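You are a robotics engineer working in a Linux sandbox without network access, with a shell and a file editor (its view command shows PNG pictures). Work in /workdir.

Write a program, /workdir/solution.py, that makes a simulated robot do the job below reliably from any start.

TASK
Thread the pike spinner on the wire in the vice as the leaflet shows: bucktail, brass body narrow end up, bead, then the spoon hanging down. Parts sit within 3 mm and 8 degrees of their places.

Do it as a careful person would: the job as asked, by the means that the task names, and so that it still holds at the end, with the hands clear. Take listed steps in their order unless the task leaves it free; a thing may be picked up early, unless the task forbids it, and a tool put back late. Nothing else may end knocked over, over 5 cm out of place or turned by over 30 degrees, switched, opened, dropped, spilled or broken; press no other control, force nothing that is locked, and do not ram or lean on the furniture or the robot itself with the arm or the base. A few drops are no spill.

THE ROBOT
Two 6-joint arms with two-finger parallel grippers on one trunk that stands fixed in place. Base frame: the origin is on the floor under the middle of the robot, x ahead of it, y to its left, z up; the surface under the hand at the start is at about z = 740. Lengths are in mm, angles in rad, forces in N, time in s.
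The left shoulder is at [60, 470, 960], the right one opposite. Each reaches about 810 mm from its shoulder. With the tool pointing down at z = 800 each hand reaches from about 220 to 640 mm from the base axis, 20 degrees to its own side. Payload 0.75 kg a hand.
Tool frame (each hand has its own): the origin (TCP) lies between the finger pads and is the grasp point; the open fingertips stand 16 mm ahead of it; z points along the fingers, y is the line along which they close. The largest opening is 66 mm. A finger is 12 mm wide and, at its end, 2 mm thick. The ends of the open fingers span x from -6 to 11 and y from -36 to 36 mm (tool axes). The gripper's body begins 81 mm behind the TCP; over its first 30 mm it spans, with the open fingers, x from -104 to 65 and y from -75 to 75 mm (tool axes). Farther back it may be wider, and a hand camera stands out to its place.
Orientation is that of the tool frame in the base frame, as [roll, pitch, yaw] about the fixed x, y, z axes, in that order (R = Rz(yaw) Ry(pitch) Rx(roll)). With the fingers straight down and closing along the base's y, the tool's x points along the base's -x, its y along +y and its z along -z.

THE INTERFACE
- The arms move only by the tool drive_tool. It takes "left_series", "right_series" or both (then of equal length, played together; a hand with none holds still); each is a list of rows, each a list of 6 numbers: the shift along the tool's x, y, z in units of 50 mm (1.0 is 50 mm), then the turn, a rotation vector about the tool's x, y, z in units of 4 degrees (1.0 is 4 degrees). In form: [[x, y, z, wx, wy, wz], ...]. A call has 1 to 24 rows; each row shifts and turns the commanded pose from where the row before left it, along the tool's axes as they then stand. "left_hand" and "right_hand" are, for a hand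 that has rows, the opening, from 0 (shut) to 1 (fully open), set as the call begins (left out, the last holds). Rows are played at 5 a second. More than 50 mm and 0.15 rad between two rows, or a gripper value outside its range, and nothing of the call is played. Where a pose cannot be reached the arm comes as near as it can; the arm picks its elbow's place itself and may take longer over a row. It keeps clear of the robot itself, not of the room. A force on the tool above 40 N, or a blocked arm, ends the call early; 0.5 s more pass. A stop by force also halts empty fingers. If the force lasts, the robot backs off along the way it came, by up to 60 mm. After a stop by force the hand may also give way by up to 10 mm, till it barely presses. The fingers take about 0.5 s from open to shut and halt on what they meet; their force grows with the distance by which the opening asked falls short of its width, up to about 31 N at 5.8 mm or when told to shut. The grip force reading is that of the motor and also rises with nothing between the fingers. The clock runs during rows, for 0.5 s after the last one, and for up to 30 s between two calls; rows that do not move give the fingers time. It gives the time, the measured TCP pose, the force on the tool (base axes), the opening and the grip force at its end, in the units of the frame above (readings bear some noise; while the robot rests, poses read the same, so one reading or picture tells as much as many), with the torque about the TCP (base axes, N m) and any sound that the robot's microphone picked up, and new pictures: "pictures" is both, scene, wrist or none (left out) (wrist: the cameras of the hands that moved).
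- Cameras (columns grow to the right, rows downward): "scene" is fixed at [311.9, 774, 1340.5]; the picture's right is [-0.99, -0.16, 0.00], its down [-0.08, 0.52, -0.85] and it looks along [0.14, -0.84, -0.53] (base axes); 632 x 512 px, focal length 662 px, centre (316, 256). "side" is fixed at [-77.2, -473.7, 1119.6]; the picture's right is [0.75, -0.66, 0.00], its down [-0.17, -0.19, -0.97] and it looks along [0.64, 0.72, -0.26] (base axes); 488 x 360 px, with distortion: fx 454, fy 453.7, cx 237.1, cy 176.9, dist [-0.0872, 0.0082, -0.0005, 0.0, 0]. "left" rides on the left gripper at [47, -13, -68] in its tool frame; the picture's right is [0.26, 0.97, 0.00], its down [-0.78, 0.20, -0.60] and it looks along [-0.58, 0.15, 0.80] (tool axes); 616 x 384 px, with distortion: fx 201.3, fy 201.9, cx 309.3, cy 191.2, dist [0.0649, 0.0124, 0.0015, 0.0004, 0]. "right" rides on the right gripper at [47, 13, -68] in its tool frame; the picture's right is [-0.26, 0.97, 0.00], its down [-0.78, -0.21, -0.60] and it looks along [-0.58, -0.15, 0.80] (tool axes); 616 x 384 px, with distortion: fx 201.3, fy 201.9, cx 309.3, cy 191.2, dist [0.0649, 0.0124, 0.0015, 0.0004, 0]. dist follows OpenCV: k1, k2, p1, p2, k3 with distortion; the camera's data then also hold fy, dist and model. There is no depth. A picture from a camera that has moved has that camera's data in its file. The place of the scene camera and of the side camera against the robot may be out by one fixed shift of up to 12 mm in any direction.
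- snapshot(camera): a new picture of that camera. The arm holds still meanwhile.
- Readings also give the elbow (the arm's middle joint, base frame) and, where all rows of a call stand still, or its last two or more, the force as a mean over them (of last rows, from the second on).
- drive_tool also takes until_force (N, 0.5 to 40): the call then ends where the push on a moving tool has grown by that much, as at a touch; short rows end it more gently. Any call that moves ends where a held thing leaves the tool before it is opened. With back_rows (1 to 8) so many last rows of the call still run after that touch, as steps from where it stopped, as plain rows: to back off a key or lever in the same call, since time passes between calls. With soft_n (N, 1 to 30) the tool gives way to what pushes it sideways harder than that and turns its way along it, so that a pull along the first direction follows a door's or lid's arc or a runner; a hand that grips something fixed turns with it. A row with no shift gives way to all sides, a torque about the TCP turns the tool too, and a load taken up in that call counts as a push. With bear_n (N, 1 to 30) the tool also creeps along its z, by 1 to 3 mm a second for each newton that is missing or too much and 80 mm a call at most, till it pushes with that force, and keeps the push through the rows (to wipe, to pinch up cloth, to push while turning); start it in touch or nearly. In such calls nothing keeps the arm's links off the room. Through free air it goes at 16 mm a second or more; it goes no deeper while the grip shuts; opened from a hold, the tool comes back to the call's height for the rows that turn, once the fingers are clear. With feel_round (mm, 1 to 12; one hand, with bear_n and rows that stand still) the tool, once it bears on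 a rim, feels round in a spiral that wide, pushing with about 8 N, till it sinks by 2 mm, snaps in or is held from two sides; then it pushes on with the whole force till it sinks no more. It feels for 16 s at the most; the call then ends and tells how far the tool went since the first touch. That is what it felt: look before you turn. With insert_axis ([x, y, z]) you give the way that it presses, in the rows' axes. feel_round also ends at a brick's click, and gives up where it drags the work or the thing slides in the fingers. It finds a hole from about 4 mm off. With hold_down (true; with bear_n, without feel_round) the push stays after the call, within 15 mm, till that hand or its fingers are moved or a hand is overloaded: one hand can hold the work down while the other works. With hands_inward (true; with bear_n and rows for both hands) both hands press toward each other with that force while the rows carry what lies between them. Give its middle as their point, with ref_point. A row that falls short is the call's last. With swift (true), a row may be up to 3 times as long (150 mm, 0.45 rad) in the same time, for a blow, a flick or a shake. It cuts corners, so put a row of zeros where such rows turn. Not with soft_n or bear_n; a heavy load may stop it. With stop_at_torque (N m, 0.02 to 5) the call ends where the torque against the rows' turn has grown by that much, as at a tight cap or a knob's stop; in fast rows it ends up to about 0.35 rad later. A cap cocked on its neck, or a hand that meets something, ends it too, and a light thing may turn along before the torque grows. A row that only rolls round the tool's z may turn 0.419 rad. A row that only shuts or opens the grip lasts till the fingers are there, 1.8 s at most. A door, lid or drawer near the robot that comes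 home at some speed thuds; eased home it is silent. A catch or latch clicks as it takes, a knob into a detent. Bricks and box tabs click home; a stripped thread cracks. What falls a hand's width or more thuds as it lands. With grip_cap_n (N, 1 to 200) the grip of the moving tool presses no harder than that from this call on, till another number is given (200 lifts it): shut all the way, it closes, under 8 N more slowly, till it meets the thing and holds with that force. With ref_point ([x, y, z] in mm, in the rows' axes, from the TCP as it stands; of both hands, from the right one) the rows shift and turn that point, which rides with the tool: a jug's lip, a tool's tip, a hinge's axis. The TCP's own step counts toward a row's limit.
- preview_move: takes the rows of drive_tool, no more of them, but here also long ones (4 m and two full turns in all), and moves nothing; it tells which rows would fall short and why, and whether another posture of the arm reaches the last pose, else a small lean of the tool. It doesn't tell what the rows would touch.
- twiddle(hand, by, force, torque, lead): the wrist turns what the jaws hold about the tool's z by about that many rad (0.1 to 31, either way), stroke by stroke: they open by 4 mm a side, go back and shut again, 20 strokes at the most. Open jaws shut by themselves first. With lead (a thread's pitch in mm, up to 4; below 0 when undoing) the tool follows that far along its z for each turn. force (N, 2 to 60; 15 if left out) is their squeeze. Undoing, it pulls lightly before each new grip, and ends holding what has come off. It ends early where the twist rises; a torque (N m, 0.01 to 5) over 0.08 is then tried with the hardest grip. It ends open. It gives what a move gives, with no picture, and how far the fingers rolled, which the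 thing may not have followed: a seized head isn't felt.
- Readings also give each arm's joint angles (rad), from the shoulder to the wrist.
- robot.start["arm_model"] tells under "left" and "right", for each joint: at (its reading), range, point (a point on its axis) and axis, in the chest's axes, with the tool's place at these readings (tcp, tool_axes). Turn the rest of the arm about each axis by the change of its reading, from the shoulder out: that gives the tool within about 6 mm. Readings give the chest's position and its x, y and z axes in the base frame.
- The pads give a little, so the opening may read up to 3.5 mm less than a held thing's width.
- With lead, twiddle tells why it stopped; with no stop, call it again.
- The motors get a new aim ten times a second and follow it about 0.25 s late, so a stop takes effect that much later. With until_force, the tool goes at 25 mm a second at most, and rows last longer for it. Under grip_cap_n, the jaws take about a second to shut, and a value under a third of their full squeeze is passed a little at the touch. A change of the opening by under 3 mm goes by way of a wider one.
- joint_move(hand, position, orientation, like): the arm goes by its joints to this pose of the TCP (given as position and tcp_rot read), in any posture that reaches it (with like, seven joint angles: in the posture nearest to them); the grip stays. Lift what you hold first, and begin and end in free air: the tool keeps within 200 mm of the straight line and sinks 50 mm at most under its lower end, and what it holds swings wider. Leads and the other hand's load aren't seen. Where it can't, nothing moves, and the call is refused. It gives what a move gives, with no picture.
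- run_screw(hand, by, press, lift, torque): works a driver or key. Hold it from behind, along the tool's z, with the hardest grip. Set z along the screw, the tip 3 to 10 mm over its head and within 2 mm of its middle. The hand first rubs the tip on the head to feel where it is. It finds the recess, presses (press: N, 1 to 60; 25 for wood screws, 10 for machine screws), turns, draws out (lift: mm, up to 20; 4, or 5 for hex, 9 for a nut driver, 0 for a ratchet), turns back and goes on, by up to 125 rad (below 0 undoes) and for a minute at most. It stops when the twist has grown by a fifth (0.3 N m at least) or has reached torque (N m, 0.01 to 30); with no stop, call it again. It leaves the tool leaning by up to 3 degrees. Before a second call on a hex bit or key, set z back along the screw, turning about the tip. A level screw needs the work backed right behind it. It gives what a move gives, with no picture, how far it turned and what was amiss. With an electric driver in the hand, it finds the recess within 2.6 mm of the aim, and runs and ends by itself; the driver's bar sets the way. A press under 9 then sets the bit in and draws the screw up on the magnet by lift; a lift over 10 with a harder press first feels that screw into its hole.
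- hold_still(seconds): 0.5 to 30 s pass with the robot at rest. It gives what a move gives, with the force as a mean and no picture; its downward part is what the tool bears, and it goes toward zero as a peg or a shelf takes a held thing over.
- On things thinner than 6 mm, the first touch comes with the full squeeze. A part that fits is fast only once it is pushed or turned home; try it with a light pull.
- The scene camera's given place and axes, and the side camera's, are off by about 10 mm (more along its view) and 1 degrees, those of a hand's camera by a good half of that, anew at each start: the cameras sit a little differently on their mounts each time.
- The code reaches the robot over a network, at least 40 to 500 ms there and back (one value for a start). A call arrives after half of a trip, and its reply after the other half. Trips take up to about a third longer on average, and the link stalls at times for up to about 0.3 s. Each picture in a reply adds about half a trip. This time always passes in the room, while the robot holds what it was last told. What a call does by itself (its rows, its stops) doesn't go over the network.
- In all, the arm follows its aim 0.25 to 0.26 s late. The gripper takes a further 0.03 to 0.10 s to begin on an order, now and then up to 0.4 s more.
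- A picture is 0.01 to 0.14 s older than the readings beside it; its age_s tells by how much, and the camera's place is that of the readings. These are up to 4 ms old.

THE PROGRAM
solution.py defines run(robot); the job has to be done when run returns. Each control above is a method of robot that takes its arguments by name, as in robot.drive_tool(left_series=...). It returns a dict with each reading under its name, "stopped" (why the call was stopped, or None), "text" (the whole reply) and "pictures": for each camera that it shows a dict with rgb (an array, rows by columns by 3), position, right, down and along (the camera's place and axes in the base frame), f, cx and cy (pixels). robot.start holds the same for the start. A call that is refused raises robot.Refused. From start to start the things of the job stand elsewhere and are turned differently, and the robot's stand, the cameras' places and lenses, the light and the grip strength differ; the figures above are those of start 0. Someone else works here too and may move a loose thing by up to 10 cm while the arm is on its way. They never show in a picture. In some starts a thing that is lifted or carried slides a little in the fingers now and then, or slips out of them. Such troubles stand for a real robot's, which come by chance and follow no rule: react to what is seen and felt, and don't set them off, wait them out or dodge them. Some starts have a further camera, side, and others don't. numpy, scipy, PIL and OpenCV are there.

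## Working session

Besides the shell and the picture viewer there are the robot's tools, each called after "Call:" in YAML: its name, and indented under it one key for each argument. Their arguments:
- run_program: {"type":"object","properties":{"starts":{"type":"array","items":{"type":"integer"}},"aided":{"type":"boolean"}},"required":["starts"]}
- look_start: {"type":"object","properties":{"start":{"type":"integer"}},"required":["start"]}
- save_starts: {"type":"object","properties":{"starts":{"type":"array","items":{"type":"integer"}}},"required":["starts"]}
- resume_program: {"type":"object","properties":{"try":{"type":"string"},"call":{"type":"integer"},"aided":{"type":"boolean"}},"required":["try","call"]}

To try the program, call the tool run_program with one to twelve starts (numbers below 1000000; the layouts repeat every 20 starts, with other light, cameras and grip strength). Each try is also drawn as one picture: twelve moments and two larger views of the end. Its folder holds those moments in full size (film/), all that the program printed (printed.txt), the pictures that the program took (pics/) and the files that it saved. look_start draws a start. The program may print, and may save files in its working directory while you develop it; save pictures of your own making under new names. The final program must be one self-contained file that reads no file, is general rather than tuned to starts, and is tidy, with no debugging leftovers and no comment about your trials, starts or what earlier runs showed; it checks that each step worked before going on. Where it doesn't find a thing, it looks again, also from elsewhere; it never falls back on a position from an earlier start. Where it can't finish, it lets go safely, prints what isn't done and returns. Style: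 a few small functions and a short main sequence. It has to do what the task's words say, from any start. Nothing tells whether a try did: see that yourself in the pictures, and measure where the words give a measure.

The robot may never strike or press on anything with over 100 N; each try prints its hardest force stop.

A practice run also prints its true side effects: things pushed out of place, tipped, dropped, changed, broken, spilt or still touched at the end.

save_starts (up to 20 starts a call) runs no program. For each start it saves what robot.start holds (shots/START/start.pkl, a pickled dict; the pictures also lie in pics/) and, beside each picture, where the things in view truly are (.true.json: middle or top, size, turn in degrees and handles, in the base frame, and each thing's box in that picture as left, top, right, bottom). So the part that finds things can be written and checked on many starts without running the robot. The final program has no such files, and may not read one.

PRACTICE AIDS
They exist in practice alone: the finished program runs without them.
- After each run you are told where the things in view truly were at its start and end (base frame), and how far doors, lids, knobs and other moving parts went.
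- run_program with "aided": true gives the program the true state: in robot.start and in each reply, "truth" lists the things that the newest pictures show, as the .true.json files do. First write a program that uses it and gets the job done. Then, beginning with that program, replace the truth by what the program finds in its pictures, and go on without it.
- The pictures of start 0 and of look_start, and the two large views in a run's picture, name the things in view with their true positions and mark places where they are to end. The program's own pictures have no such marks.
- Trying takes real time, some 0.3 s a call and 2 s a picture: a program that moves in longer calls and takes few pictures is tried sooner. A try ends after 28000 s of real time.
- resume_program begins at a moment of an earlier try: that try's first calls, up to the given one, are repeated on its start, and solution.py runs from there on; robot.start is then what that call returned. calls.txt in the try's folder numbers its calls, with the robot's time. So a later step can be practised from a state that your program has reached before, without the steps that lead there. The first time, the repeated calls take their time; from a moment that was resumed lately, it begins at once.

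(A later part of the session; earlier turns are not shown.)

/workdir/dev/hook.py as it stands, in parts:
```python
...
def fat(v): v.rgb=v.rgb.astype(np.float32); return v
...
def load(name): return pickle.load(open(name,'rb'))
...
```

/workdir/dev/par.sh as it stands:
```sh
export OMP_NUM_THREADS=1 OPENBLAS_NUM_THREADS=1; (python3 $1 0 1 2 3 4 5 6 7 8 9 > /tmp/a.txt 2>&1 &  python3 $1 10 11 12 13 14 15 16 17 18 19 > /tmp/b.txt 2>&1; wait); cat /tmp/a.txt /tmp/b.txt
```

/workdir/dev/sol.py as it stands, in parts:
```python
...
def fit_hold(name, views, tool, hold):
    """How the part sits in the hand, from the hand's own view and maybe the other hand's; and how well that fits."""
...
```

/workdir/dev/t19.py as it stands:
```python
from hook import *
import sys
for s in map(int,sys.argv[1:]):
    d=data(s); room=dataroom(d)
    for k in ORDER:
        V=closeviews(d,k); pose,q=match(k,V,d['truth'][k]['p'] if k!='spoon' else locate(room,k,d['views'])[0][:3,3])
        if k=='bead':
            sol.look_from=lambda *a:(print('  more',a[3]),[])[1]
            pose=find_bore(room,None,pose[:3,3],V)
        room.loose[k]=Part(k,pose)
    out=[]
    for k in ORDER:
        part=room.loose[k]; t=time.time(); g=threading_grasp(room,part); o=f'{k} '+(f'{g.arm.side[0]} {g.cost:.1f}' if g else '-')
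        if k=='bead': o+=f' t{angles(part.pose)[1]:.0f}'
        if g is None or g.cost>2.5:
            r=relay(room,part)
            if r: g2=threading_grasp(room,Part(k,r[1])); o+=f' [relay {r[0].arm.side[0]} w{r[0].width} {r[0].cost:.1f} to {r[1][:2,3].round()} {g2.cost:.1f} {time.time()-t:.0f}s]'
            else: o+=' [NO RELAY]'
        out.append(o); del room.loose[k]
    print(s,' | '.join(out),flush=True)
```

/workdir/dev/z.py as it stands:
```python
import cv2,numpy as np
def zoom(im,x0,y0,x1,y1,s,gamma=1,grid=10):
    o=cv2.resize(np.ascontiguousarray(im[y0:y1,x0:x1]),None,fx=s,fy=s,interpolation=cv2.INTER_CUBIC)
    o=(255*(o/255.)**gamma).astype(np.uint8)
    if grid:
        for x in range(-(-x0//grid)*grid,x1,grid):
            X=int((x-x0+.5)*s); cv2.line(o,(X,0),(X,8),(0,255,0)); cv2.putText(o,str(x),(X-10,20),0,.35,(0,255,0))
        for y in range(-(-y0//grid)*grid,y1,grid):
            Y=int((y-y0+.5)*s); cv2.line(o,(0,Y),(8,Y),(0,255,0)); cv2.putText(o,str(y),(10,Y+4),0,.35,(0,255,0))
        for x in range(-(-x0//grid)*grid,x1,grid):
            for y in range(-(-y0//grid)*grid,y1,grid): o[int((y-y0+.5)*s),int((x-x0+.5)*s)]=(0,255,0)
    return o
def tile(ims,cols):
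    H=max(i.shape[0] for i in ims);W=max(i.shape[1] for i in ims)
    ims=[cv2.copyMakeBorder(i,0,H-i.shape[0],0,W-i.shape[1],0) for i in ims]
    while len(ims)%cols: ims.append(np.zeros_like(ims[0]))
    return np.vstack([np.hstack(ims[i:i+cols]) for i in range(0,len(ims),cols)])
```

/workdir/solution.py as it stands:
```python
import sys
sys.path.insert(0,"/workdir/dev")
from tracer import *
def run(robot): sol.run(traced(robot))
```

```bash
cd /workdir/dev && cat > t23.py <<'E'
from hook import *
import sys
for s in sys.argv[1:]:
  for f in sorted(glob.glob(f'/workdir/runs/027_start2{s}/d_hold_*.pkl')+glob.glob(f'/workdir/runs/027_start3{s}/d_hold_*.pkl')):
    name,V,tool,hold,o,t=load(f)
    for v in V: fat(v)
    h,q=fit_hold(name,V,tool,hold); d=np.linalg.norm(h[:3,3]-o[0][:3,3])
    if d>1 or q<.62: print(f[18:-4],name,len(V),hold[:3,3].round(1),o[0][:3,3].round(1),o[1].round(2),'->',h[:3,3].round(1),round(q,2),flush=True)
E
sed -i 's/1 2 3 4 5 6 7 8 9 >/1 2 3 4 5 6 7 8 9 >/' par.sh; export OMP_NUM_THREADS=1 OPENBLAS_NUM_THREADS=1; (python t23.py 0 1 2 3 4 > /tmp/a.txt 2>&1 & python t23.py 5 6 7 8 9 > /tmp/b.txt 2>&1; wait; cat /tmp/a.txt /tmp/b.txt); bash par.sh t19.py | grep -v more | grep -E 'relay|RELAY|Err'
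```

```text
start21/d_hold_235 bead 1 [ 4.3 -0.5 11.6] [ 4.2  0.1 11.3] [0.6] -> [ 3.6  0.4 12.4] 0.71
start21/d_hold_249 bead 2 [ 4.3  0.1 11.3] [ 4.8 -0.2  9.9] [0.74 0.  ] -> [ 5.6 -0.6  8.5] 0.92
start21/d_hold_326 spoon 1 [ 4.4  0.1 11.1] [11.   0.1 24.2] [0.34] -> [ 5.  -0.  11.2] 0.72
start23/d_hold_261 spoon 1 [ 4.1 -0.  12.9] [ 4.   0.2 13.3] [0.7] -> [ 4.6  0.1 12.3] 0.9
start24/d_hold_248 spoon 1 [ 3.8 -0.1 10. ] [ 3.6 -0.3 10.6] [0.71] -> [ 4.2 -0.2  9.4] 0.89
start26/d_hold_207 bead 2 [ 5.5 -0.  10.4] [ 5.9 -0.3  9.4] [0.76 0.22] -> [ 5.9 -0.3  9.4] 0.49
start28/d_hold_265 spoon 2 [ 5.1 -0.3  8.9] [5.  0.2 8.9] [0.62 0.42] -> [5.  0.2 8.9] 0.52
0 bucktail l 0.6 | body r 0.3 | bead l 0.4 t0 | spoon r 3.7 [relay r w9.2 0.3 to [-57. -73.] 2.3 3s]
1 bucktail l 1.9 | body l 0.7 | bead - t0 [relay r w15.4 0.0 to [ -72. -120.] 0.9 7s] | spoon - [relay r w9.2 0.1 to [-58. -71.] 1.9 2s]
7 bucktail l 0.7 | body - [relay r w14.8 0.1 to [ -72. -120.] 0.7 4s] | bead l 0.7 t0 | spoon r 1.9
10 bucktail r 0.4 | body - [relay l w14.8 0.7 to [-71. 120.] 0.0 3s] | bead l 0.4 t0 | spoon r 3.3 [relay r w9.2 0.1 to [-58. -79.] 1.7 3s]
12 bucktail l 0.6 | body l 0.3 | bead r 0.6 t0 | spoon - [relay l w26 2.2 to [-57. 121.] 0.7 4s]
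18 bucktail - [relay r w22 0.3 to [-72. 119.] 0.2 6s] | body r 0.3 | bead l 0.5 t57 | spoon r 0.8
```

```bash
cd /workdir && ls && cat build.sh && wc -l src/*.py && ls runs | tail -5
```

```text
build.sh
dev
pics
runs
shots
solution.py
src
start0
v
#!/bin/bash
# usage: build.sh [exp.py]  -> dev/sol.py (library); solution.py = wrapper running the experiment, or the plain program
cd /workdir; cat src/[a-z]_*.py > dev/sol.py
if [ -z "$1" ]; then cp dev/sol.py solution.py; else
printf 'import sys\nsys.path.insert(0,"/workdir/dev")\n' > solution.py; cat "$1" >> solution.py; fi
  107 src/a_base.py
  111 src/b_view.py
  131 src/c_arm.py
  141 src/d_room.py
  145 src/e_cal.py
  156 src/f_part.py
   71 src/g_find.py
  180 src/h_plan.py
  145 src/i_pick.py
   84 src/j_wire.py
  110 src/k_thread.py
  104 src/l_turn.py
   82 src/m_main.py
 1567 total
027_start26
027_start27
027_start28
027_start29
027_start30
```

```bash
cd /workdir && cat src/a_base.py src/b_view.py src/c_arm.py src/d_room.py
```

```text
"""Thread the pike spinner on the wire in the vice: bucktail, brass body, bead, spoon.

Places are in mm in the board's frame: the origin lies under the vice, x points away from the robot
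and z is the base frame's. Poses are 4 x 4 matrices; a part's z runs along its bore, towards its top.
"""
from contextlib import suppress
from copy import copy
from functools import cached_property
from itertools import islice, product, takewhile

import cv2
import numpy as np
from scipy.ndimage import gaussian_filter1d
from scipy.optimize import least_squares
from scipy.spatial import ConvexHull
from scipy.spatial.transform import Rotation

TABLE, BOARD, FOOT, WIRE_TOP = 740.0, 750.0, 762.0, 942.0
BOARD_HALF, FOOT_RADIUS = np.array([110.0, 210.0]), 45.0
LEAFLET_HALF, LEAFLET_LENGTH, LEAFLET_LEAN = 210.0, 303.0, np.radians(30)
POST, PINS = (-45, -150), [(20, 155), (-45, 95), (20, -100)]
UP = np.array([0.0, 0.0, 1.0])
OPEN = 66.0


class Trouble(Exception):
    """A step did not work."""


class Lost(Trouble):
    """A step cannot work, however often it is tried."""


# ---------------------------------------------------------------- geometry

def rot_y(angle):
    c, s = np.cos(angle), np.sin(angle)
    return np.array([[c, 0, s], [0, 1, 0], [-s, 0, c]])


def rot_z(angle):
    c, s = np.cos(angle), np.sin(angle)
    return np.array([[c, -s, 0], [s, c, 0], [0, 0, 1]])


def rot_about(degrees):
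    """Rotation matrix of a rotation vector given in degrees."""
    return cv2.Rodrigues(np.radians(np.asarray(degrees, float)))[0]


def frame(place=(0, 0, 0), axes=np.eye(3)):
    pose = np.eye(4)
    pose[:3, :3], pose[:3, 3] = axes, place
    return pose


def inverse(pose):
    return frame(-pose[:3, 3] @ pose[:3, :3], pose[:3, :3].T)


def moved(pose, points):
    return np.asarray(points, float) @ pose[:3, :3].T + pose[:3, 3]


def nudged(pose, shift, turn=(0, 0, 0)):
    """The pose shifted and turned (degrees) about its own origin, along its parent's axes."""
    return frame(pose[:3, 3] + shift, rot_about(turn) @ pose[:3, :3])


def pointing(heading, tilt, roll=0):
    """Tool axes for fingers that lean by tilt from straight down towards heading (all degrees)."""
    return rot_z(np.radians(heading)) @ rot_y(np.radians(180 - tilt)) @ rot_z(np.radians(roll))


def unit(vectors):
    return vectors / (np.linalg.norm(vectors, axis=-1, keepdims=True) + 1e-9)


def bearing(vector):
    return np.degrees(np.arctan2(vector[1], vector[0]))


def wrapped(degrees):
    return (degrees + 180) % 360 - 180


def along_sides(corners, step):
    """Points spread along a chain of corners, and the chain's direction at each."""
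    points, ways = [], []
    for a, b in zip(np.array(corners[:-1], float), np.array(corners[1:], float)):
        count = max(2, int(np.linalg.norm(b - a) / step))
        points.append(a + (b - a) * np.linspace(0.06, 0.94, count)[:, None])
        ways.append(np.tile(unit(b - a), (count, 1)))
    return np.vstack(points), np.vstack(ways)


def plan_grid(xs, ys, z):
    return np.stack(np.broadcast_arrays(xs[:, None], ys, z), -1).astype(float)


def ground(points, margin=0):
    """Height of the highest of the vice's foot, the board and the table within the margin of the points."""
    places = np.asarray(points)[..., :2]
    return np.select([np.linalg.norm(places, axis=-1) < FOOT_RADIUS + margin, (np.abs(places) < BOARD_HALF + margin).all(-1)],
                     [FOOT, BOARD], TABLE)


# ---------------------------------------------------------------- pictures

class View:
    """A picture with its lens and its camera's pose."""

    def __init__(self, picture, arm=None):
        self.rgb = cv2.GaussianBlur(picture["rgb"].astype(np.float32), (0, 0), 0.6)
        self.focal = np.array([picture["f"], picture.get("fy", picture["f"])])
        self.centre = np.array([picture["cx"], picture["cy"]])
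        self.dist = np.array(picture.get("dist", np.zeros(5)), float)
        self.pose = frame(picture["position"], np.transpose([picture[k] for k in ("right", "down", "along")]))
        self.fingers = []
        if arm:
            self.joints, self.mount = arm.joints, arm.mount
            self.pose = arm.tool() @ arm.mount
            self.fingers = finger_frames(inverse(arm.mount), arm.width)

    def project(self, points):
        """Pixels of points given in the camera's own frame."""
        x, y = np.moveaxis(points[..., :2] / np.maximum(points[..., 2:], 0.1), -1, 0)
        r2 = x * x + y * y
        k1, k2, p1, p2 = self.dist[:4]
        gain = 1 + k1 * r2 + k2 * r2 * r2 + 2 * p1 * y + 2 * p2 * x
        return np.stack([x * gain + p2 * r2, y * gain + p1 * r2], -1) * self.focal + self.centre

    def pixels(self, points):
        return self.project(moved(inverse(self.pose), points))

    @cached_property
    def light(self):
        return self.rgb.max(2)

    @cached_property
    def warmth(self):
        """High on wood, low on the grey board and on paper, undefined on and next to black things."""
        red, blue = self.rgb[..., 0], self.rgb[..., 2]
        return np.where(cv2.erode(self.light, np.ones((3, 3))) > 35, 100 * (red - blue) / (red + blue + 10), np.nan)

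    @cached_property
    def tone(self):
        """Colours on a scale that makes edges in light and in shade alike."""
        return 30 * np.log(self.rgb + 25)


def sample(image, pixels):
    """The image's values at the pixels; undefined outside it."""
    grid = np.clip(pixels, -9, 9999).reshape(-1, pixels.shape[-2], 2).astype(np.float32)
    values = cv2.remap(image, grid, None, cv2.INTER_LINEAR, borderValue=(np.nan,) * 4)
    return values.reshape(pixels.shape[:-1] + image.shape[2:])


def steps_across(image, pixels, normals, reach):
    """Offsets along the normals and how steeply the image rises (or its colour changes) at each."""
    offsets = np.arange(-reach - 3, reach + 3.1, 0.5)
    profile = sample(image, pixels[:, None] + offsets[:, None] * normals[:, None])
    slope = 2 * gaussian_filter1d(profile, 1.4, axis=1, order=1, truncate=3)
    slope = np.linalg.norm(slope, axis=2) if slope.ndim == 3 else slope
    return offsets[5:-5], np.nan_to_num(slope[:, 5:-5])


def nearest_edges(image, pixels, normals, reach):
    """The clearest edge within reach along each normal, nearer ones preferred, and its strength."""
    offsets, slope = steps_across(image, pixels, normals, reach)
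    inner = slope[:, 1:-1]
    peaks = inner * ((inner >= slope[:, :-2]) & (inner > slope[:, 2:]))
    best = (peaks * (1 - 0.6 * (offsets[1:-1] / (reach + 1)) ** 2)).argmax(1)
    rows = np.arange(len(pixels))
    before, top, after = (slope[rows, best + k] for k in range(3))
    offset = offsets[best + 1] + 0.25 * np.clip((before - after) / (before - 2 * top + after - 1e-6), -2, 2)
    return pixels + offset[:, None] * normals, peaks[rows, best]


def drawn_lines(points, ways):
    """An outline of fixed lines; the image rises towards the right of their direction in the picture."""
    def outline(view, pose):
        way = unit(view.project(moved(pose, points + ways)) - view.project(moved(pose, points)))
        return points, np.c_[-way[:, 1], way[:, 0]]
    return outline


def fit_edges(views, image, outline, placed, spread, reaches, least):
    """Fit a shape to the edges in the views.

    placed(x, view) is the shape's pose in the camera's frame for the unknowns x, which are expected within
    spread of zero. outline(view, pose) gives points on the shape's outline and their normals in the picture.
    Returns x and, for each view, the share of the outline that lies on an edge.
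    """
    x = np.zeros(len(spread))
    for reach in reaches:
        sights = []
        for view in views:
            pose = placed(x, view)
            points, normals = outline(view, pose)
            if len(points):
                found, strength = nearest_edges(getattr(view, image), view.project(moved(pose, points)), normals, reach)
                clear = strength > least
                sights.append((view, points[clear], found[clear], normals[clear], len(points)))

        def misses(guess):
            return [((view.project(moved(placed(guess, view), points)) - found) * normals).sum(1)
                    for view, points, found, normals, _ in sights]

        def costs(guess):
            scale = max(0.5, reach / 5)
            off = np.concatenate(misses(guess) + [[]]) / scale
            return np.r_[np.sign(off) * np.sqrt(np.log1p(off * off)), guess / spread]

        x = least_squares(costs, x, x_scale=spread, max_nfev=10, ftol=1e-3).x
    return x, np.array([(np.abs(off) < 1).sum() / sight[-1] for off, sight in zip(misses(x), sights)] or [0])


# ---------------------------------------------------------------- the arms

UPPER_ARM, FOREARM, HAND, ELBOW_BEND = 305.9, 300.0, 199.8, 0.1974
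LOWEST = np.array([-2.9, -1.7, 0.2, -1.7, -1.75, -2.98])
HIGHEST = np.array([2.9, 1.17, 2.95, 1.7, 2.1, 2.98])
NEGLIGIBLE = np.array([0.5, 0.5, 1, 6, 6, 6]) * 1e-3
STILL = [0.0] * 6


class Arm:
    """One arm: its kinematics, the errors of its readings and a drive that makes up for its soft joints."""

    def __init__(self, robot, side):
        self.robot, self.side = robot, side
        self.sign = 1 if side == "right" else -1
        self.shoulder = np.array(robot.start["chest position"]) + [60, -470 * self.sign, 0]
        axes = [[-0.256 * self.sign, 0.9666, 0], [-0.777, -0.2055 * self.sign, -0.5955], [-0.576, -0.1525 * self.sign, 0.803]]
        self.mount = frame([47.5, 12.8 * self.sign, -68.2], Rotation.from_matrix(np.transpose(axes)).as_matrix())
        self.base, self.offsets, self.flange = frame(), np.zeros(6), frame()
        self.held = None
        self.read(robot.start)
        self.aim = self.command(self.joints)

    def chain(self, q):
        """Elbow, wrist and tool pose in the base frame for the joint angles q."""
        waist = rot_z(self.sign * q[0])
        forearm = waist @ rot_y(q[1] + q[2])
        hand = forearm @ rot_z(self.sign * q[3]) @ rot_y(q[4]) @ rot_z(self.sign * q[5])
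        elbow = self.shoulder + UPPER_ARM * waist @ rot_y(q[1] + ELBOW_BEND)[:, 2]
        wrist = elbow + FOREARM * forearm[:, 2]
        return elbow, wrist, frame(wrist + HAND * hand[:, 2], hand)

    def unchain(self, pose):
        """Both sets of joint angles for a tool pose in the base frame; none where it is too far."""
        wrist = pose[:3, 3] - HAND * pose[:3, 2] - self.shoulder
        span = np.linalg.norm(wrist)
        if not 100 < span < UPPER_ARM + FOREARM - 0.5:
            return []
        lean, heading = np.arccos(wrist[2] / span), np.arctan2(wrist[1], wrist[0])
        upper = lean - np.arccos((span ** 2 + UPPER_ARM ** 2 - FOREARM ** 2) / (2 * span * UPPER_ARM)) - ELBOW_BEND
        fore = lean + np.arccos((span ** 2 - UPPER_ARM ** 2 + FOREARM ** 2) / (2 * span * FOREARM))
        m = (rot_z(heading) @ rot_y(fore)).T @ pose[:3, :3]
        return [np.array([self.sign * heading, upper, fore - upper, self.sign * np.arctan2(k * m[1, 2], k * m[0, 2]),
                          k * np.arccos(np.clip(m[2, 2], -1, 1)), self.sign * np.arctan2(k * m[2, 1], -k * m[2, 0])])
                for k in (1, -1)]

    def tool(self, q=None):
        """Where the tool truly is when the joints read q (or as they read now)."""
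        return self.base @ self.chain((self.joints if q is None else q) + self.offsets)[2] @ self.flange

    def solve(self, pose, near=None, bend=0.25):
        """Joint readings that put the tool truly at the pose with the wrist bent, or None."""
        options = [q - self.offsets for q in self.unchain(inverse(self.base) @ pose @ inverse(self.flange))]
        if options:
            q = min(options, key=lambda q: abs(q[3]) if near is None else np.abs(q - near).sum())
            slack = 0 if near is None else np.array([0, 0.03, 0.1, 0.3, 0.04, 0.04])
            if (q > LOWEST - slack).all() and (q < HIGHEST + slack).all() and abs(q[4]) > bend:
                return q
        return None

    def command(self, q, way=0):
        """The command that brings the joints to q against the arm's weight and, turning that way, their friction."""
        elbow, wrist, tool = self.chain(q)
        upper, fore, hand = np.array([elbow - self.shoulder, wrist - elbow, HAND * tool[:3, 2]]) @ rot_z(self.sign * q[0])[:, 0]
        reach = (upper + fore + hand - 450) / 100
        sag = [0, 1.9 + 0.0445 * upper + 0.035 * fore + 0.019 * hand, 0.036 * fore + 0.014 * hand, 0, 0.012 * hand, 0]
        return q + (way * np.array([5, 12.4 + 1.5 * reach, 7.4 + 0.7 * reach, 2.5, 2, 3]) - sag) / 1000

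    def read(self, reply):
        self.width = reply[self.side + "_grip_width"]
        self.joints = np.delete(reply[self.side + "_joint angles"], 2)
        axes = Rotation.from_euler("xyz", reply[self.side + "_tcp_rot"]).as_matrix()
        finer = min(self.unchain(frame(reply[self.side + "_position"], axes)) or [self.joints],
                    key=lambda q: np.abs(q - self.joints).sum())
        if np.abs(finer - self.joints).max() < 0.02:
            self.joints = finer
        if reply.get("stopped"):
            self.aim = self.joints
        return reply

    def play(self, rows, **options):
        return self.read(self.robot.drive_tool(**{self.side + "_series": rows}, **options))

    def rows_to(self, aim, pace):
        """Rows that carry the command straight to the joint angles aim, by at most pace mm each."""
        def steps(count):
            poses = [self.chain(q)[2] for q in np.linspace(self.aim, aim, count + 1)]
            moves = [inverse(a) @ b for a, b in zip(poses, poses[1:])]
            return np.array([np.r_[move[:3, 3], Rotation.from_matrix(move[:3, :3]).as_rotvec()] for move in moves])

        sizes = np.linalg.norm(steps(12).reshape(-1, 2, 3), axis=2) / [pace, 0.135]
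        rows = steps(int(max(12 * sizes.max(), np.abs(aim - self.aim).max() / 0.15)) + 1)
        self.aim = aim
        return (rows / np.repeat([50, np.radians(4)], 3)).tolist()

    def run_rows(self, rows):
        for first in range(0, len(rows), 24):
            reason = self.play(rows[first:first + 24]).get("stopped")
            if reason:
                raise Trouble(f"the {self.side} hand stopped: {reason}")

    def swing(self, stops):
        """A free move through the given joint angles; the joint move at its end makes the command known exactly."""
        self.run_rows([row for q in stops for row in self.rows_to(self.command(q), 42) + [STILL]])
        pose = self.chain(self.aim)[2]
        turn = Rotation.from_matrix(pose[:3, :3]).as_euler("xyz")
        with suppress(self.robot.Refused):
            self.read(self.robot.joint_move(hand=self.side, position=pose[:3, 3].tolist(), orientation=turn.tolist(),
                                            like=np.insert(self.aim, 2, 0).tolist()))

    def go(self, pose, within=1.0, tries=1, pace=10):
        """Straight moves to a pose nearby, each first taking up the joints' slack; returns how far it is still."""
        goal = self.solve(pose, self.joints, bend=0.08)
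        if goal is None:
            raise Trouble(f"the {self.side} hand cannot get there")
        for _ in range(tries):
            way = np.sign(goal - self.joints) * (np.abs(goal - self.joints) > NEGLIGIBLE)
            rows = self.rows_to(self.command(self.joints, way), 30) + self.rows_to(self.command(goal, way), pace)
            self.run_rows(rows + [STILL])
            short = pose[:3, 3] - self.tool()[:3, 3]
            if np.linalg.norm(short) < within:
                break
        return short

    def grip(self, width, **options):
        self.play([STILL] * 5, **{self.side + "_hand": min(width / OPEN, 1)}, **options)

    def look(self):
        return View(self.play([STILL], pictures="wrist")["pictures"][self.side], self)


# ---------------------------------------------------------------- keeping clear

CORNERS = np.array(list(product((-1, 1), repeat=3)))


def finger_extent(back):
    """Least x, greatest x and thickness of a finger, so far back from its tip."""
    return -1.9 - 0.356 * back, 8.3 + 0.185 * back, 1.5 + 0.474 * back


def hand_boxes(sign, width, stroke):
    """Middles and half sizes of boxes that enclose a hand whose fingers close by stroke, in its tool frame."""
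    boxes = [[(32, 12.8 * sign - 18, -115), (63, 12.8 * sign + 18, -58)], [(-35, -75, -150), (35, 75, -81)],
             [(-104, -35, -160), (-35, 35, -81)], [(-45, -45, -230), (45, 45, -150)]]
    slices = (0, 1, 4, 8, 13, 19, 28, 40, 56, 76, 97)
    for (front, back), side in product(zip(slices, slices[1:]), (-1, 1)):
        low, high, thick = finger_extent(min(back, 70))
        boxes.append([(low, side * (width - stroke) / 2, 16 - back), (high, side * (width / 2 + thick), 16 - front)])
    boxes = np.array(boxes)
    return boxes.mean(1), np.abs(boxes[:, 1] - boxes[:, 0]) / 2


def column(x, y, low, high, radius, step=8):
    return [(x, y, z, radius) for z in np.linspace(low, high, int((high - low) / step) + 2)]


POST_AND_PINS = column(*POST, BOARD, 814, 8) + [(x, y, BOARD + z, 2.5) for x, y in PINS for z in (3, 7)]
VICE = column(0, 0, 770, 776, 10) + column(0, 0, 788, 792, 17) + [
    (r * np.cos(a), r * np.sin(a), FOOT - 6, 6) for r in (22, 39) for a in np.linspace(0, 2 * np.pi, r * 2 // 3)]
STACK = column(0, 0, 795, 850, 15) + column(0, 0, 860, 900, 11) + column(0, 0, 905, WIRE_TOP, 4)


class Room:
    """What is known of the things on the table, and how far an arm stays from them."""

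    def __init__(self, robot):
        self.robot, self.arms = robot, [Arm(robot, "left"), Arm(robot, "right")]
        self.leaflet = frame([125, 0, TABLE])
        self.loose, self.balks = {}, []
        self.scene = None

    def other(self, arm):
        return self.arms[arm is self.arms[0]]

    def behind_leaflet(self, points):
        """How deep the points lie in the leaflet's wedge; negative outside."""
        x, y, z = np.moveaxis(moved(inverse(self.leaflet), points), -1, 0)
        return np.minimum(np.minimum(x * np.cos(LEAFLET_LEAN) - z * np.sin(LEAFLET_LEAN), LEAFLET_HALF - np.abs(y)),
                          LEAFLET_LENGTH * np.cos(LEAFLET_LEAN) - z)

    def obstacles(self, arm, but, alone):
        """Balls (x, y, z, radius) that enclose everything in the arm's way."""
        balls = [POST_AND_PINS, VICE] + [STACK] * ("stack" not in but)
        balls += [part.balls() for name, part in self.loose.items() if name not in but]
        if not alone:
            other = self.other(arm)
            hand = [(0, 0, 0), (0, 0, -45), (0, 35, -105), (0, -35, -105), (-65, 0, -115), (40, 0, -85), (0, 0, -180)]
            radii = [12 + 0.4 * other.width, 35 + 0.3 * other.width, 50, 50, 50, 35, 55]
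            balls += [np.c_[moved(other.tool(), hand), radii], self.links(other, other.joints)]
        return np.vstack(balls)

    @staticmethod
    def links(arm, q):
        elbow, wrist, _ = arm.chain(q + arm.offsets)
        return np.c_[moved(arm.base, np.linspace(elbow, wrist, 6)), np.full(6, 45)]

    def gauge(self, arm, width, but=(), load=None, alone=False, stroke=0):
        """A function that tells the arm's least distance from all things for given joint angles."""
        middles, halves = hand_boxes(arm.sign, width, stroke)
        if load is not None:
            middles, halves = np.r_[middles, load[:, :3]], np.r_[halves, np.tile(load[:, 3:], 3)]
        corners = (middles[:, None] + CORNERS * halves[:, None]).reshape(-1, 3)
        balls = self.obstacles(arm, but, alone)

        def clearance(q):
            tool, links = arm.tool(q), self.links(arm, q)
            points = moved(tool, corners)
            outside = np.maximum(np.abs(moved(inverse(tool), balls[:, :3])[:, None] - middles) - halves, 0)
            apart = np.linalg.norm(links[:, None, :3] - balls[:, :3], axis=2) - balls[:, 3] - links[:, 3:]
            return min((points[:, 2] - ground(points, 3)).min(), -self.behind_leaflet(points).max() - 4,
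                       (np.sqrt((outside ** 2).sum(2).min(1)) - balls[:, 3]).min(), apart.min(),
                       -self.behind_leaflet(links[:, :3]).max() - 45, links[:, 2].min() - BOARD - 45,
                       moved(inverse(arm.base), points)[:, 0].min() - 170)
        return clearance


def route(start, goal, clearance, margin):
    """Joint angles to pass on a free way from start to goal."""
    ends = [(q, min(margin, clearance(q) - 2)) for q in (start, goal)]

    def free(a, b):
        way = np.linspace(a, b, int(np.abs((b - a) * [2, 2, 1.5, 0.7, 0.7, 0.4]).sum() / 0.05) + 2)
        return all(clearance(q) > min([margin] + [near + 40 * np.abs(q - end).max() for end, near in ends])
                   for q in way[np.argsort(np.abs(np.linspace(-1, 1, len(way))))])

    if free(start, goal):
        return [goal]
    random = np.random.default_rng(0)
    for scatter in np.linspace(0.05, 0.6, 300):
        lift = np.array([0, -1, 0, 0, 0, 0]) * scatter * random.uniform(0.3, 1.5)
        shares = (random.uniform(0, 1, 1), (0, 1))[random.integers(2)]
        vias = [np.clip(start + share * (goal - start) + lift + random.normal(0, scatter / 2, 6), LOWEST, HIGHEST)
                for share in shares]
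        if all(free(a, b) for a, b in zip([start] + vias, vias + [goal])):
            return vias + [goal]
    raise Trouble("there is no free way")


def travel(room, arm, goal, margin=25):
    """Take the arm to the joint angles goal, round everything."""
    if goal is None:
        raise Trouble(f"the {arm.side} hand cannot get there")
    load = Part(arm.held.name, arm.held.hold).balls() if arm.held else None
    arm.swing(route(arm.joints, goal, room.gauge(arm, arm.width, load=load), margin))


def park(room, arm):
    """Take the arm up and to its own side."""
    goal = np.array([0.15, -0.25, 1.75, 0, 1.3, 0])
    if np.abs(arm.joints - goal).max() > 0.1:
        travel(room, arm, goal)


def heading_of(arm, point):
    """The direction in which the arm faces the point, in degrees."""
    return bearing(point - moved(arm.base, arm.shoulder))


def viewpoint(room, arm, target, distance, heading, tilt, margin):
    """Joint angles from which the hand's camera sees the target from about this side, or None."""
    clearance = room.gauge(arm, OPEN)
    changes = product((0, 15, -15, 30, -30, 50, -50), (0, -10, 10, -20, 20, 35), (0, 30, -30, 60, -60), (0, 20, 45))
    for turn, lean, roll, back in sorted(changes, key=lambda c: np.abs(c) @ [1, 1.2, 0.4, 1]):
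        sight = pointing(heading + turn, tilt + lean, roll)
        axes = sight @ rot_y(np.radians(15))
        q = arm.solve(frame(target - (distance + back) * sight[:, 2] - axes @ arm.mount[:3, 3], axes), bend=0.15)
        if q is not None and clearance(q) > margin:
            return q
    return None
```

```bash
cd /workdir && cat src/e_cal.py src/f_part.py src/g_find.py
```

```text
# ---------------------------------------------------------------- calibration on the board

BOARD_OUTLINE = drawn_lines(*along_sides([(x * BOARD_HALF[0], y * BOARD_HALF[1], BOARD) for x, y in
                                          ((-1, -1), (1, -1), (1, 1), (-1, 1), (-1, -1))], 6))


def find_board(views):
    """The board's rough pose in the frame in which the views' cameras are given."""
    xs, ys = np.arange(200, 900, 4), np.arange(-550, 600, 4)
    total = 0
    for view in views:
        warmth = sample(view.warmth, view.pixels(plan_grid(xs, ys, BOARD)))
        known = np.isfinite(warmth).astype(np.float32)
        around = cv2.blur(np.nan_to_num(warmth), (15, 15)) / (cv2.blur(known, (15, 15)) + 1e-6)
        total = total + np.nan_to_num(np.clip(around - warmth, -6, 6))
    options = []
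    for yaw in np.radians(np.arange(-30, 31, 2)):
        local = plan_grid(np.arange(-220, 221, 4), np.arange(-260, 261, 4), 0) @ rot_z(yaw)
        inside = (BOARD_HALF - np.abs(local[..., :2])).min(-1)
        match = cv2.matchTemplate(total, (np.sign(inside) * (np.abs(inside) < 20)).astype(np.float32), cv2.TM_CCORR)
        i, j = np.unravel_index(match.argmax(), match.shape)
        options.append((match.max(), xs[i] + 220, ys[j] + 260, yaw))
    _, x, y, yaw = max(options)
    return frame([x, y, 0], rot_z(yaw))


def contrast(view, image, inner, outer, most):
    """How much the image rises from the inner to the outer points, for each set of them."""
    rise = sample(image, view.pixels(outer)) - sample(image, view.pixels(inner))
    return np.nan_to_num(np.clip(rise, -most, most)).mean(-1)


def finger_edges():
    """Points on the open fingers' edges as the hand's own camera sees them, and the edges' directions."""
    points, ways = [], []
    for side in (-1, 1):
        y = side * OPEN / 2
        for edge in ([(13, y + side * 12.5, -9), (8.5, y + side * 1.1, 15)], [(6.5, y, 16), (0, y, 16)],
                     [(-2.3, y + side * 0.1, 15), (-15.1, y + side * 3.55, -21)]):
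            edge_points, edge_ways = along_sides(edge, 1.8)
            points.append(edge_points)
            ways.append(edge_ways * side)
    return np.vstack(points), np.vstack(ways)


def fit_mount(arm, views):
    """Find from the open fingers in its pictures where the camera sits on the hand."""
    view = copy(views[0])
    view.light = np.median([each.light for each in views], axis=0)
    outline = drawn_lines(*finger_edges())
    points, normals = outline(view, inverse(arm.mount))
    shifts = np.array(list(product(np.arange(-16, 17, 1.6), repeat=3)))
    pixels = view.project(moved(inverse(arm.mount), points - shifts[:, None]))
    dim = np.minimum(view.light, 70)
    rough = nudged(arm.mount, shifts[np.nansum(sample(dim, pixels + 3 * normals) - sample(dim, pixels - 3 * normals), 1).argmax()])
    x, share = fit_edges([view], "light", outline, lambda x, _: inverse(nudged(rough, x[:3], x[3:])),
                         np.array([3, 3, 3, 0.3, 0.3, 0.3]), (5, 3, 2), 5)
    if share[0] < 0.5:
        raise Trouble(f"the {arm.side} camera does not show its fingers")
    arm.mount = nudged(rough, x[:3], x[3:])


def fit_arm(arm, views):
    """Find from the board's edges in its pictures by how much the arm's readings are out."""
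    def placed(x, view):
        arm.base, arm.offsets, arm.flange = nudged(rough, x[:3]), x[3:9], nudged(frame(), x[9:12], x[12:])
        return inverse(arm.tool(view.joints) @ arm.mount)

    for view in views:
        view.pose = arm.chain(view.joints)[2] @ arm.mount
    rough = inverse(find_board(views))
    spread = np.repeat([20, 0.04, 1.0, 0.3], [3, 6, 3, 3])
    x, shares = fit_edges(views, "warmth", BOARD_OUTLINE, placed, spread, (25, 15, 8, 4, 2), 2)
    for view in views:
        view.pose = inverse(placed(x, view))
    if np.median(shares) < 0.15:
        raise Trouble(f"the {arm.side} camera does not show the board")


def overview(room, arm, ahead=0, outward=0):
    """Pictures of the board and the table round it, or of a place so far off, from varied postures."""
    views = []
    for x, y, distance, turn, tilt in ((-60, 190, 290, 25, 15), (40, 150, 330, -25, 25), (40, 40, 330, 20, 45),
                                       (-90, 60, 300, -30, 5), (-60, 120, 300, -10, 55)):
        target = np.array([x + ahead, -arm.sign * (y + outward), BOARD])
        q = viewpoint(room, arm, target, distance, heading_of(arm, target) + arm.sign * turn, tilt, 60)
        if q is not None:
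            travel(room, arm, q, 55)
            views.append(arm.look())
    park(room, arm)
    return views


def fixed_view(robot, pose=None):
    """A picture of the scene camera; unless its pose is given, that is found from the board."""
    view = View(robot.snapshot(camera="scene")["pictures"]["scene"])
    if pose is None:
        rough = inverse(find_board([view])) @ view.pose
        x, _ = fit_edges([view], "warmth", BOARD_OUTLINE, lambda x, _: inverse(nudged(rough, x[:3], x[3:])),
                         np.array([20, 20, 20, 1.5, 1.5, 1.5]), (12, 6, 3, 2), 2)
        pose = nudged(rough, x[:3], x[3:])
    view.pose = pose
    return view


def leaflet_edges(inset):
    """Points along the leaflet's foot and lower sides, so far inside them."""
    up, half = np.array([np.sin(LEAFLET_LEAN), 0, np.cos(LEAFLET_LEAN)]), np.array([0, LEAFLET_HALF - inset, 0])
    foot = inset * up if inset > 0 else np.array([inset, 0, 0])
    return np.vstack([np.linspace(foot - 0.9 * half, foot + 0.9 * half, 24)]
                     + [np.linspace(15 * up + side * half, 100 * up + side * half, 8) for side in (-1, 1)])


def find_leaflet(views):
    """The pose of the middle of the leaflet's front foot."""
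    best = np.array([160.0, 0, 0])
    for inset, step, counts in ((8, (6, 10, 2), (10, 6, 8)), (4, (1.5, 3, 0.5), (5, 4, 5))):
        options = best + step * np.array(list(product(*(range(-n, n + 1) for n in counts))))
        poses = np.array([frame([x, y, TABLE], rot_z(np.radians(yaw))) for x, y, yaw in options])
        inner, outer = (leaflet_edges(d) @ poses[:, :3, :3].transpose(0, 2, 1) + poses[:, None, :3, 3] for d in (inset, -inset))
        pick = sum(contrast(view, view.warmth, inner, outer, 40) for view in views).argmax()
        best = options[pick]
    return poses[pick]


def calibrate(room):
    """Calibrate both arms and the scene camera against the board; returns the pictures taken."""
    board = find_board([View(room.robot.start["pictures"]["scene"])])
    for arm in room.arms:
        arm.base = inverse(board)
        arm.grip(OPEN)
    for arm in room.arms:
        park(room, arm)
    views = []
    for arm in room.arms:
        own = overview(room, arm)
        fit_mount(arm, own)
        fit_arm(arm, own)
        views += own
    views.append(fixed_view(room.robot))
    room.scene = views[-1].pose
    room.leaflet = find_leaflet(views)
    return views


# ---------------------------------------------------------------- the parts' shapes

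def turned(profile):
    """Points on a round piece, from pairs of height and radius."""
    angles = np.linspace(0, 2 * np.pi, 28, endpoint=False)
    return np.array([(r * np.cos(a), r * np.sin(a), z) for z, r in profile for a in angles])


def dished(stations):
    """Points on the blade, from its height, half width and the rim's and the back's distance from the bore."""
    return np.array([(back + (rim - back) * t * t, half * t, z) for z, half, rim, back in stations
                     for t in np.linspace(-1, 1, 7)])


PROFILES = {
    "bucktail": [[(-20, 9.4), (-14, 10.7), (-7.3, 11), (-0.5, 10.5), (6.4, 8.8), (12.2, 5.6)], [(12.2, 5.6), (20, 5.6)]],
    "body": [[(-14, 4.4), (-11.5, 6.4), (-8, 7.3), (-2, 7.4), (4, 6.9), (10, 5.4), (14, 3.7)]],
    "bead": [[(7.7 * np.sin(a), 7.7 * np.cos(a)) for a in np.radians(np.linspace(-64, 64, 9))]],
    "spoon": [[(-7, 4.6), (7, 4.6)]],
}
BLADE = [(1, 1.1, 8.6, 9.4), (-5.4, 5.5, 9.8, 12.3), (-13.9, 9.6, 11.3, 15.1), (-23.5, 12.6, 13.2, 18.2),
         (-32, 12.8, 14.9, 18.9), (-39.4, 10.3, 16.5, 18.8), (-44.8, 6.1, 17.7, 19.1), (-48, 0.6, 18.2, 18.4)]
PIECES = {name: [turned(each) for each in profiles] + [dished(BLADE)] * (name == "spoon") for name, profiles in PROFILES.items()}
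FACES = {name: [ConvexHull(piece).equations for piece in pieces] for name, pieces in PIECES.items()}
# How each part can rest: the tilt of its bore, its roll about the bore, the height of its origin.
RESTS = {
    "bucktail": [(0, 0, 20), (97, 0, 10.5), (180, 0, 20)],
    "body": [(0, 0, 14), (93, 0, 7.3), (180, 0, 14)],
    "bead": [(0, 0, 7.2)],
    "spoon": [(107, 13, 9.2), (107, -13, 9.2), (62, 166, 7.4), (62, -166, 7.4), (54, 140, 7.4), (54, -140, 7.4)],
}


def hidden(eye, points, faces, margin):
    """Which points a convex solid, grown by the margin, hides from the eye."""
    start, rate = faces[:, :3] @ eye + faces[:, 3] - margin, (points - eye) @ faces[:, :3].T
    crossing = -start / np.where(np.abs(rate) < 1e-9, 1e-9, rate)
    enter, leave = np.where(rate < 0, crossing, 0).max(1), np.where(rate >= 0, crossing, 1).min(1)
    return enter < np.minimum(leave, 1)


FINGER = np.array([(x, y, 16 - back) for back in (0, 60) for x in finger_extent(back)[:2]
                   for y in (0.096 * back, finger_extent(back)[2] - 0.9)])
FINGER_FACES = ConvexHull(FINGER).equations


def finger_frames(tool, width):
    """The two fingers' frames, one of them mirrored."""
    return [tool @ frame([0, side * width / 2, 0], np.diag([1, side, 1])) for side in (-1, 1)]


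def behind_fingers(view, points, margin=0.8):
    """Which of the points, given in the camera's frame, some finger hides."""
    covered = np.zeros(len(points), bool)
    for finger in view.fingers:
        covered |= hidden(inverse(finger)[:3, 3], moved(inverse(finger), points), FINGER_FACES, margin)
    return covered


def rim(view, pose, piece, count):
    """Points evenly spread round a convex piece's silhouette, and the outward normals in the picture."""
    pixels = view.project(moved(pose, piece))
    loop = cv2.convexHull(pixels.astype(np.float32), returnPoints=False)[:, 0]
    loop = np.r_[loop, loop[:1]]
    sides = np.diff(pixels[loop], axis=0)
    length = np.r_[0, np.cumsum(np.linalg.norm(sides, axis=1))]
    at = np.interp((np.arange(count) + 0.5) / count * length[-1], length, np.arange(len(loop)))
    k = np.minimum(at.astype(int), len(sides) - 1)
    return piece[loop[k]] + (at - k)[:, None] * (piece[loop[k + 1]] - piece[loop[k]]), unit(sides[k, ::-1] * [1, -1])


def silhouette(name, count=40, others=()):
    """The outline of a part, as far as neither the fingers nor the other parts hide it."""
    def outline(view, pose):
        eye, kept = inverse(pose)[:3, 3], []
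        for k, piece in enumerate(PIECES[name]):
            points, normals = rim(view, pose, piece, count)
            free = ~behind_fingers(view, moved(pose, points))
            for faces in FACES[name][:k] + FACES[name][k + 1:]:
                free &= ~hidden(eye, points, faces, 0.4)
            for other in others:
                free &= ~other.hides(view.pose[:3, 3], moved(view.pose @ pose, points), 0.8)
            kept.append(np.c_[points, normals][free])
        return np.hsplit(np.vstack(kept), [3])
    return outline


class Part:
    """A part and where it is."""

    def __init__(self, name, pose):
        self.name, self.pose = name, pose

    def balls(self):
        """Balls (x, y, z, radius) that enclose it."""
        balls = [(0, 0, z, r + 1) for profile in PROFILES[self.name] for z, r in profile]
        if self.name == "spoon":
            balls += [((edge + back) / 2, y * half, z, 4.5) for z, half, edge, back in BLADE for y in (-0.7, 0, 0.7)]
        balls = np.array(balls)
        return np.c_[moved(self.pose, balls[:, :3]), balls[:, 3]]

    def hides(self, eye, points, margin):
        """Which points it hides from the eye, when grown by the margin."""
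        eye, points = moved(inverse(self.pose), eye), moved(inverse(self.pose), points)
        return np.any([hidden(eye, points, faces, margin) for faces in FACES[self.name]], axis=0)


def stands(pose):
    return abs(pose[2, 2]) > 0.995


def outline_scores(outline, views, pose, shifts):
    """How well the outline matches the views, for each shift of the pose."""
    total = 0
    for view in views:
        points, normals = outline(view, inverse(view.pose) @ pose)
        centre = pose[:3, 3]
        pixels = view.pixels(moved(pose, points)) + (view.pixels(centre + shifts) - view.pixels(centre))[:, None]
        if len(points):
            step = np.linalg.norm(sample(view.tone, pixels + 1.3 * normals) - sample(view.tone, pixels - 1.3 * normals), axis=2)
            total = total + np.nan_to_num(step / (step + 15)).sum(1) / (len(points) + 5)
    return total + np.zeros(len(shifts))


def refine(outline, views, pose, spread, play, reaches=(4, 3, 2, 2)):
    """The pose near the given one that fits the outline to the views, and how well it does.

    Each camera may stand beside its reckoned place by about play.
    """
    def placed(x, view):
        k = 6 + 2 * views.index(view)
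        return frame([x[k], x[k + 1], 0]) @ inverse(view.pose) @ nudged(pose, x[:3], x[3:6])

    x, shares = fit_edges(views, "rgb", outline, placed, np.r_[spread, [play] * 2 * len(views)], reaches, 3)
    return nudged(pose, x[:3], x[3:6]), shares.mean()


def match(name, views, place, reach=9):
    """The part's pose near the place, whichever way it rests, and how well that fits the views."""
    steps = np.arange(-reach, reach + 0.1, 1.5)
    shifts = plan_grid(steps, steps, 0).reshape(-1, 3)
    options, outline = [], silhouette(name, 24)
    for (tilt, roll, height), floor in product(RESTS[name], set(ground(place + 2 * shifts))):
        for heading in np.radians(range(0, 360, 12) if tilt % 180 else [0]):
            pose = frame([*place[:2], floor + height], rot_z(heading) @ rot_y(np.radians(tilt)) @ rot_z(np.radians(roll)))
            scores = outline_scores(outline, views, pose, shifts)
            options.append((scores.max(), nudged(pose, shifts[scores.argmax()])))
    tried = []
    for _, pose in sorted(options, key=lambda option: -option[0]):
        if len(tried) < 4 and all(pose[:3, 2] @ other[:3, 2] < 0.9 or pose[:3, 0] @ other[:3, 0] < 0.8 for other in tried):
            tried.append(pose)
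    fits = [refine(silhouette(name), views, pose, [3, 3, 0.7] + [0.1 if stands(pose) else 10] * 3, 1) for pose in tried]
    return max(fits, key=lambda fit: fit[1] + outline_scores(outline, views, fit[0], np.zeros((1, 3)))[0] / len(views)
               - 0.15 * (fit[0][2, 2] < -0.9))


# ---------------------------------------------------------------- finding the parts

def ramp(values, low, high):
    return np.clip((values - low) / (high - low), 0, 1)


def likeness(view, name):
    """For each pixel, how much it looks like the part (for the spoon, like its black sleeve), from 0 to 1."""
    board = sample(view.rgb, view.pixels(plan_grid(np.arange(-100, 101, 5), np.arange(-200, 201, 5), BOARD))).reshape(-1, 3)
    board = board[board.max(1) > 45]
    white = np.median(board, axis=0) if len(board) > 150 else np.full(3, np.median(view.light))
    red, green, blue = np.moveaxis(np.log((view.rgb + 8) / (white + 8)), -1, 0)
    reddish, yellowish = red - green, green - blue
    if name == "bucktail":
        return ramp(reddish, 0.24, 0.16) * ramp(yellowish, 0.45, 0.7)
    if name == "body":
        return ramp(reddish, 0.16, 0.24) * ramp(yellowish - reddish, 0.25, 0.5) * ramp(yellowish, 0.55, 0.8)
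    if name == "bead":
        return ramp(reddish - yellowish, 0.5, 0.9)
    return ramp(red, -0.7, -1.3) * ramp(reddish, 0.4, 0.25) * ramp(yellowish, 0.5, 0.3)


def evidence(room, name, views, points):
    """How much the views agree that the part is at each of the points, and how many of them show the point."""
    total, count = 0, 0
    for view in views:
        like = likeness(view, name).astype(np.float32)
        if name == "spoon":
            like -= cv2.morphologyEx(like, cv2.MORPH_OPEN, np.ones((27, 27)))
        for finger in view.fingers:
            corners = cv2.convexHull(view.project(moved(finger, FINGER)).astype(np.int32))
            like[cv2.fillConvexPoly(np.zeros(like.shape, np.uint8), corners, 1) > 0] = np.nan
        seen = sample(like, view.pixels(points))
        if view.fingers:
            seen[np.linalg.norm(points - view.pose[:3, 3], axis=-1) > 2.2 * (view.pose[2, 3] - TABLE) + 20] = np.nan
        total, count = total + np.nan_to_num(seen), count + np.isfinite(seen)
    return total / np.maximum(count + 0.5, 1), count


def sightings(room, name, views):
    """Places where the part may be, with the likeliest first."""
    points = plan_grid(np.arange(-320, 300, 2), np.arange(-440, 440, 2), 0)
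    points[..., 2] = ground(points, 4) + 7.5
    score = cv2.blur(evidence(room, name, views, points)[0].astype(np.float32), (3, 3))
    if name == "spoon":
        score -= 1.5 * cv2.blur(score, (13, 13)) - 0.25 * score
    score[room.behind_leaflet(points) > -3] = 0
    others = [(POST, 11), ((0, 0), 50 if name == "spoon" else 14)]
    for place, radius in others + [(ball[:2], 9) for part in room.loose.values() if (name, part.name) == ("spoon", "bucktail")
                                   for ball in part.balls()]:
        score[np.linalg.norm(points[..., :2] - place, axis=2) < radius] = 0
    places = []
    while len(places) < 3 and score.max() > 0.25:
        peak = points.reshape(-1, 3)[score.argmax()]
        near = np.linalg.norm(points - peak, axis=2) < 22
        places.append(np.average(points[near], axis=0, weights=np.maximum(score[near] - 0.6 * score.max(), 0)))
        score[near] = 0
    return places


def locate(room, name, views):
    """The part's likeliest pose in the views and how well it fits them; None where nothing looks like it."""
    fits = []
    for place in sightings(room, name, views):
        showing = [view for view in views if evidence(room, name, [view], place[None, None])[1].all()]
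        fits.append(match(name, sorted(showing, key=lambda view: np.linalg.norm(view.pose[:3, 3] - place))[:4], place))
        if fits[-1][1] > 0.6:
            break
    return max(fits, key=lambda fit: fit[1], default=(None, 0))
```

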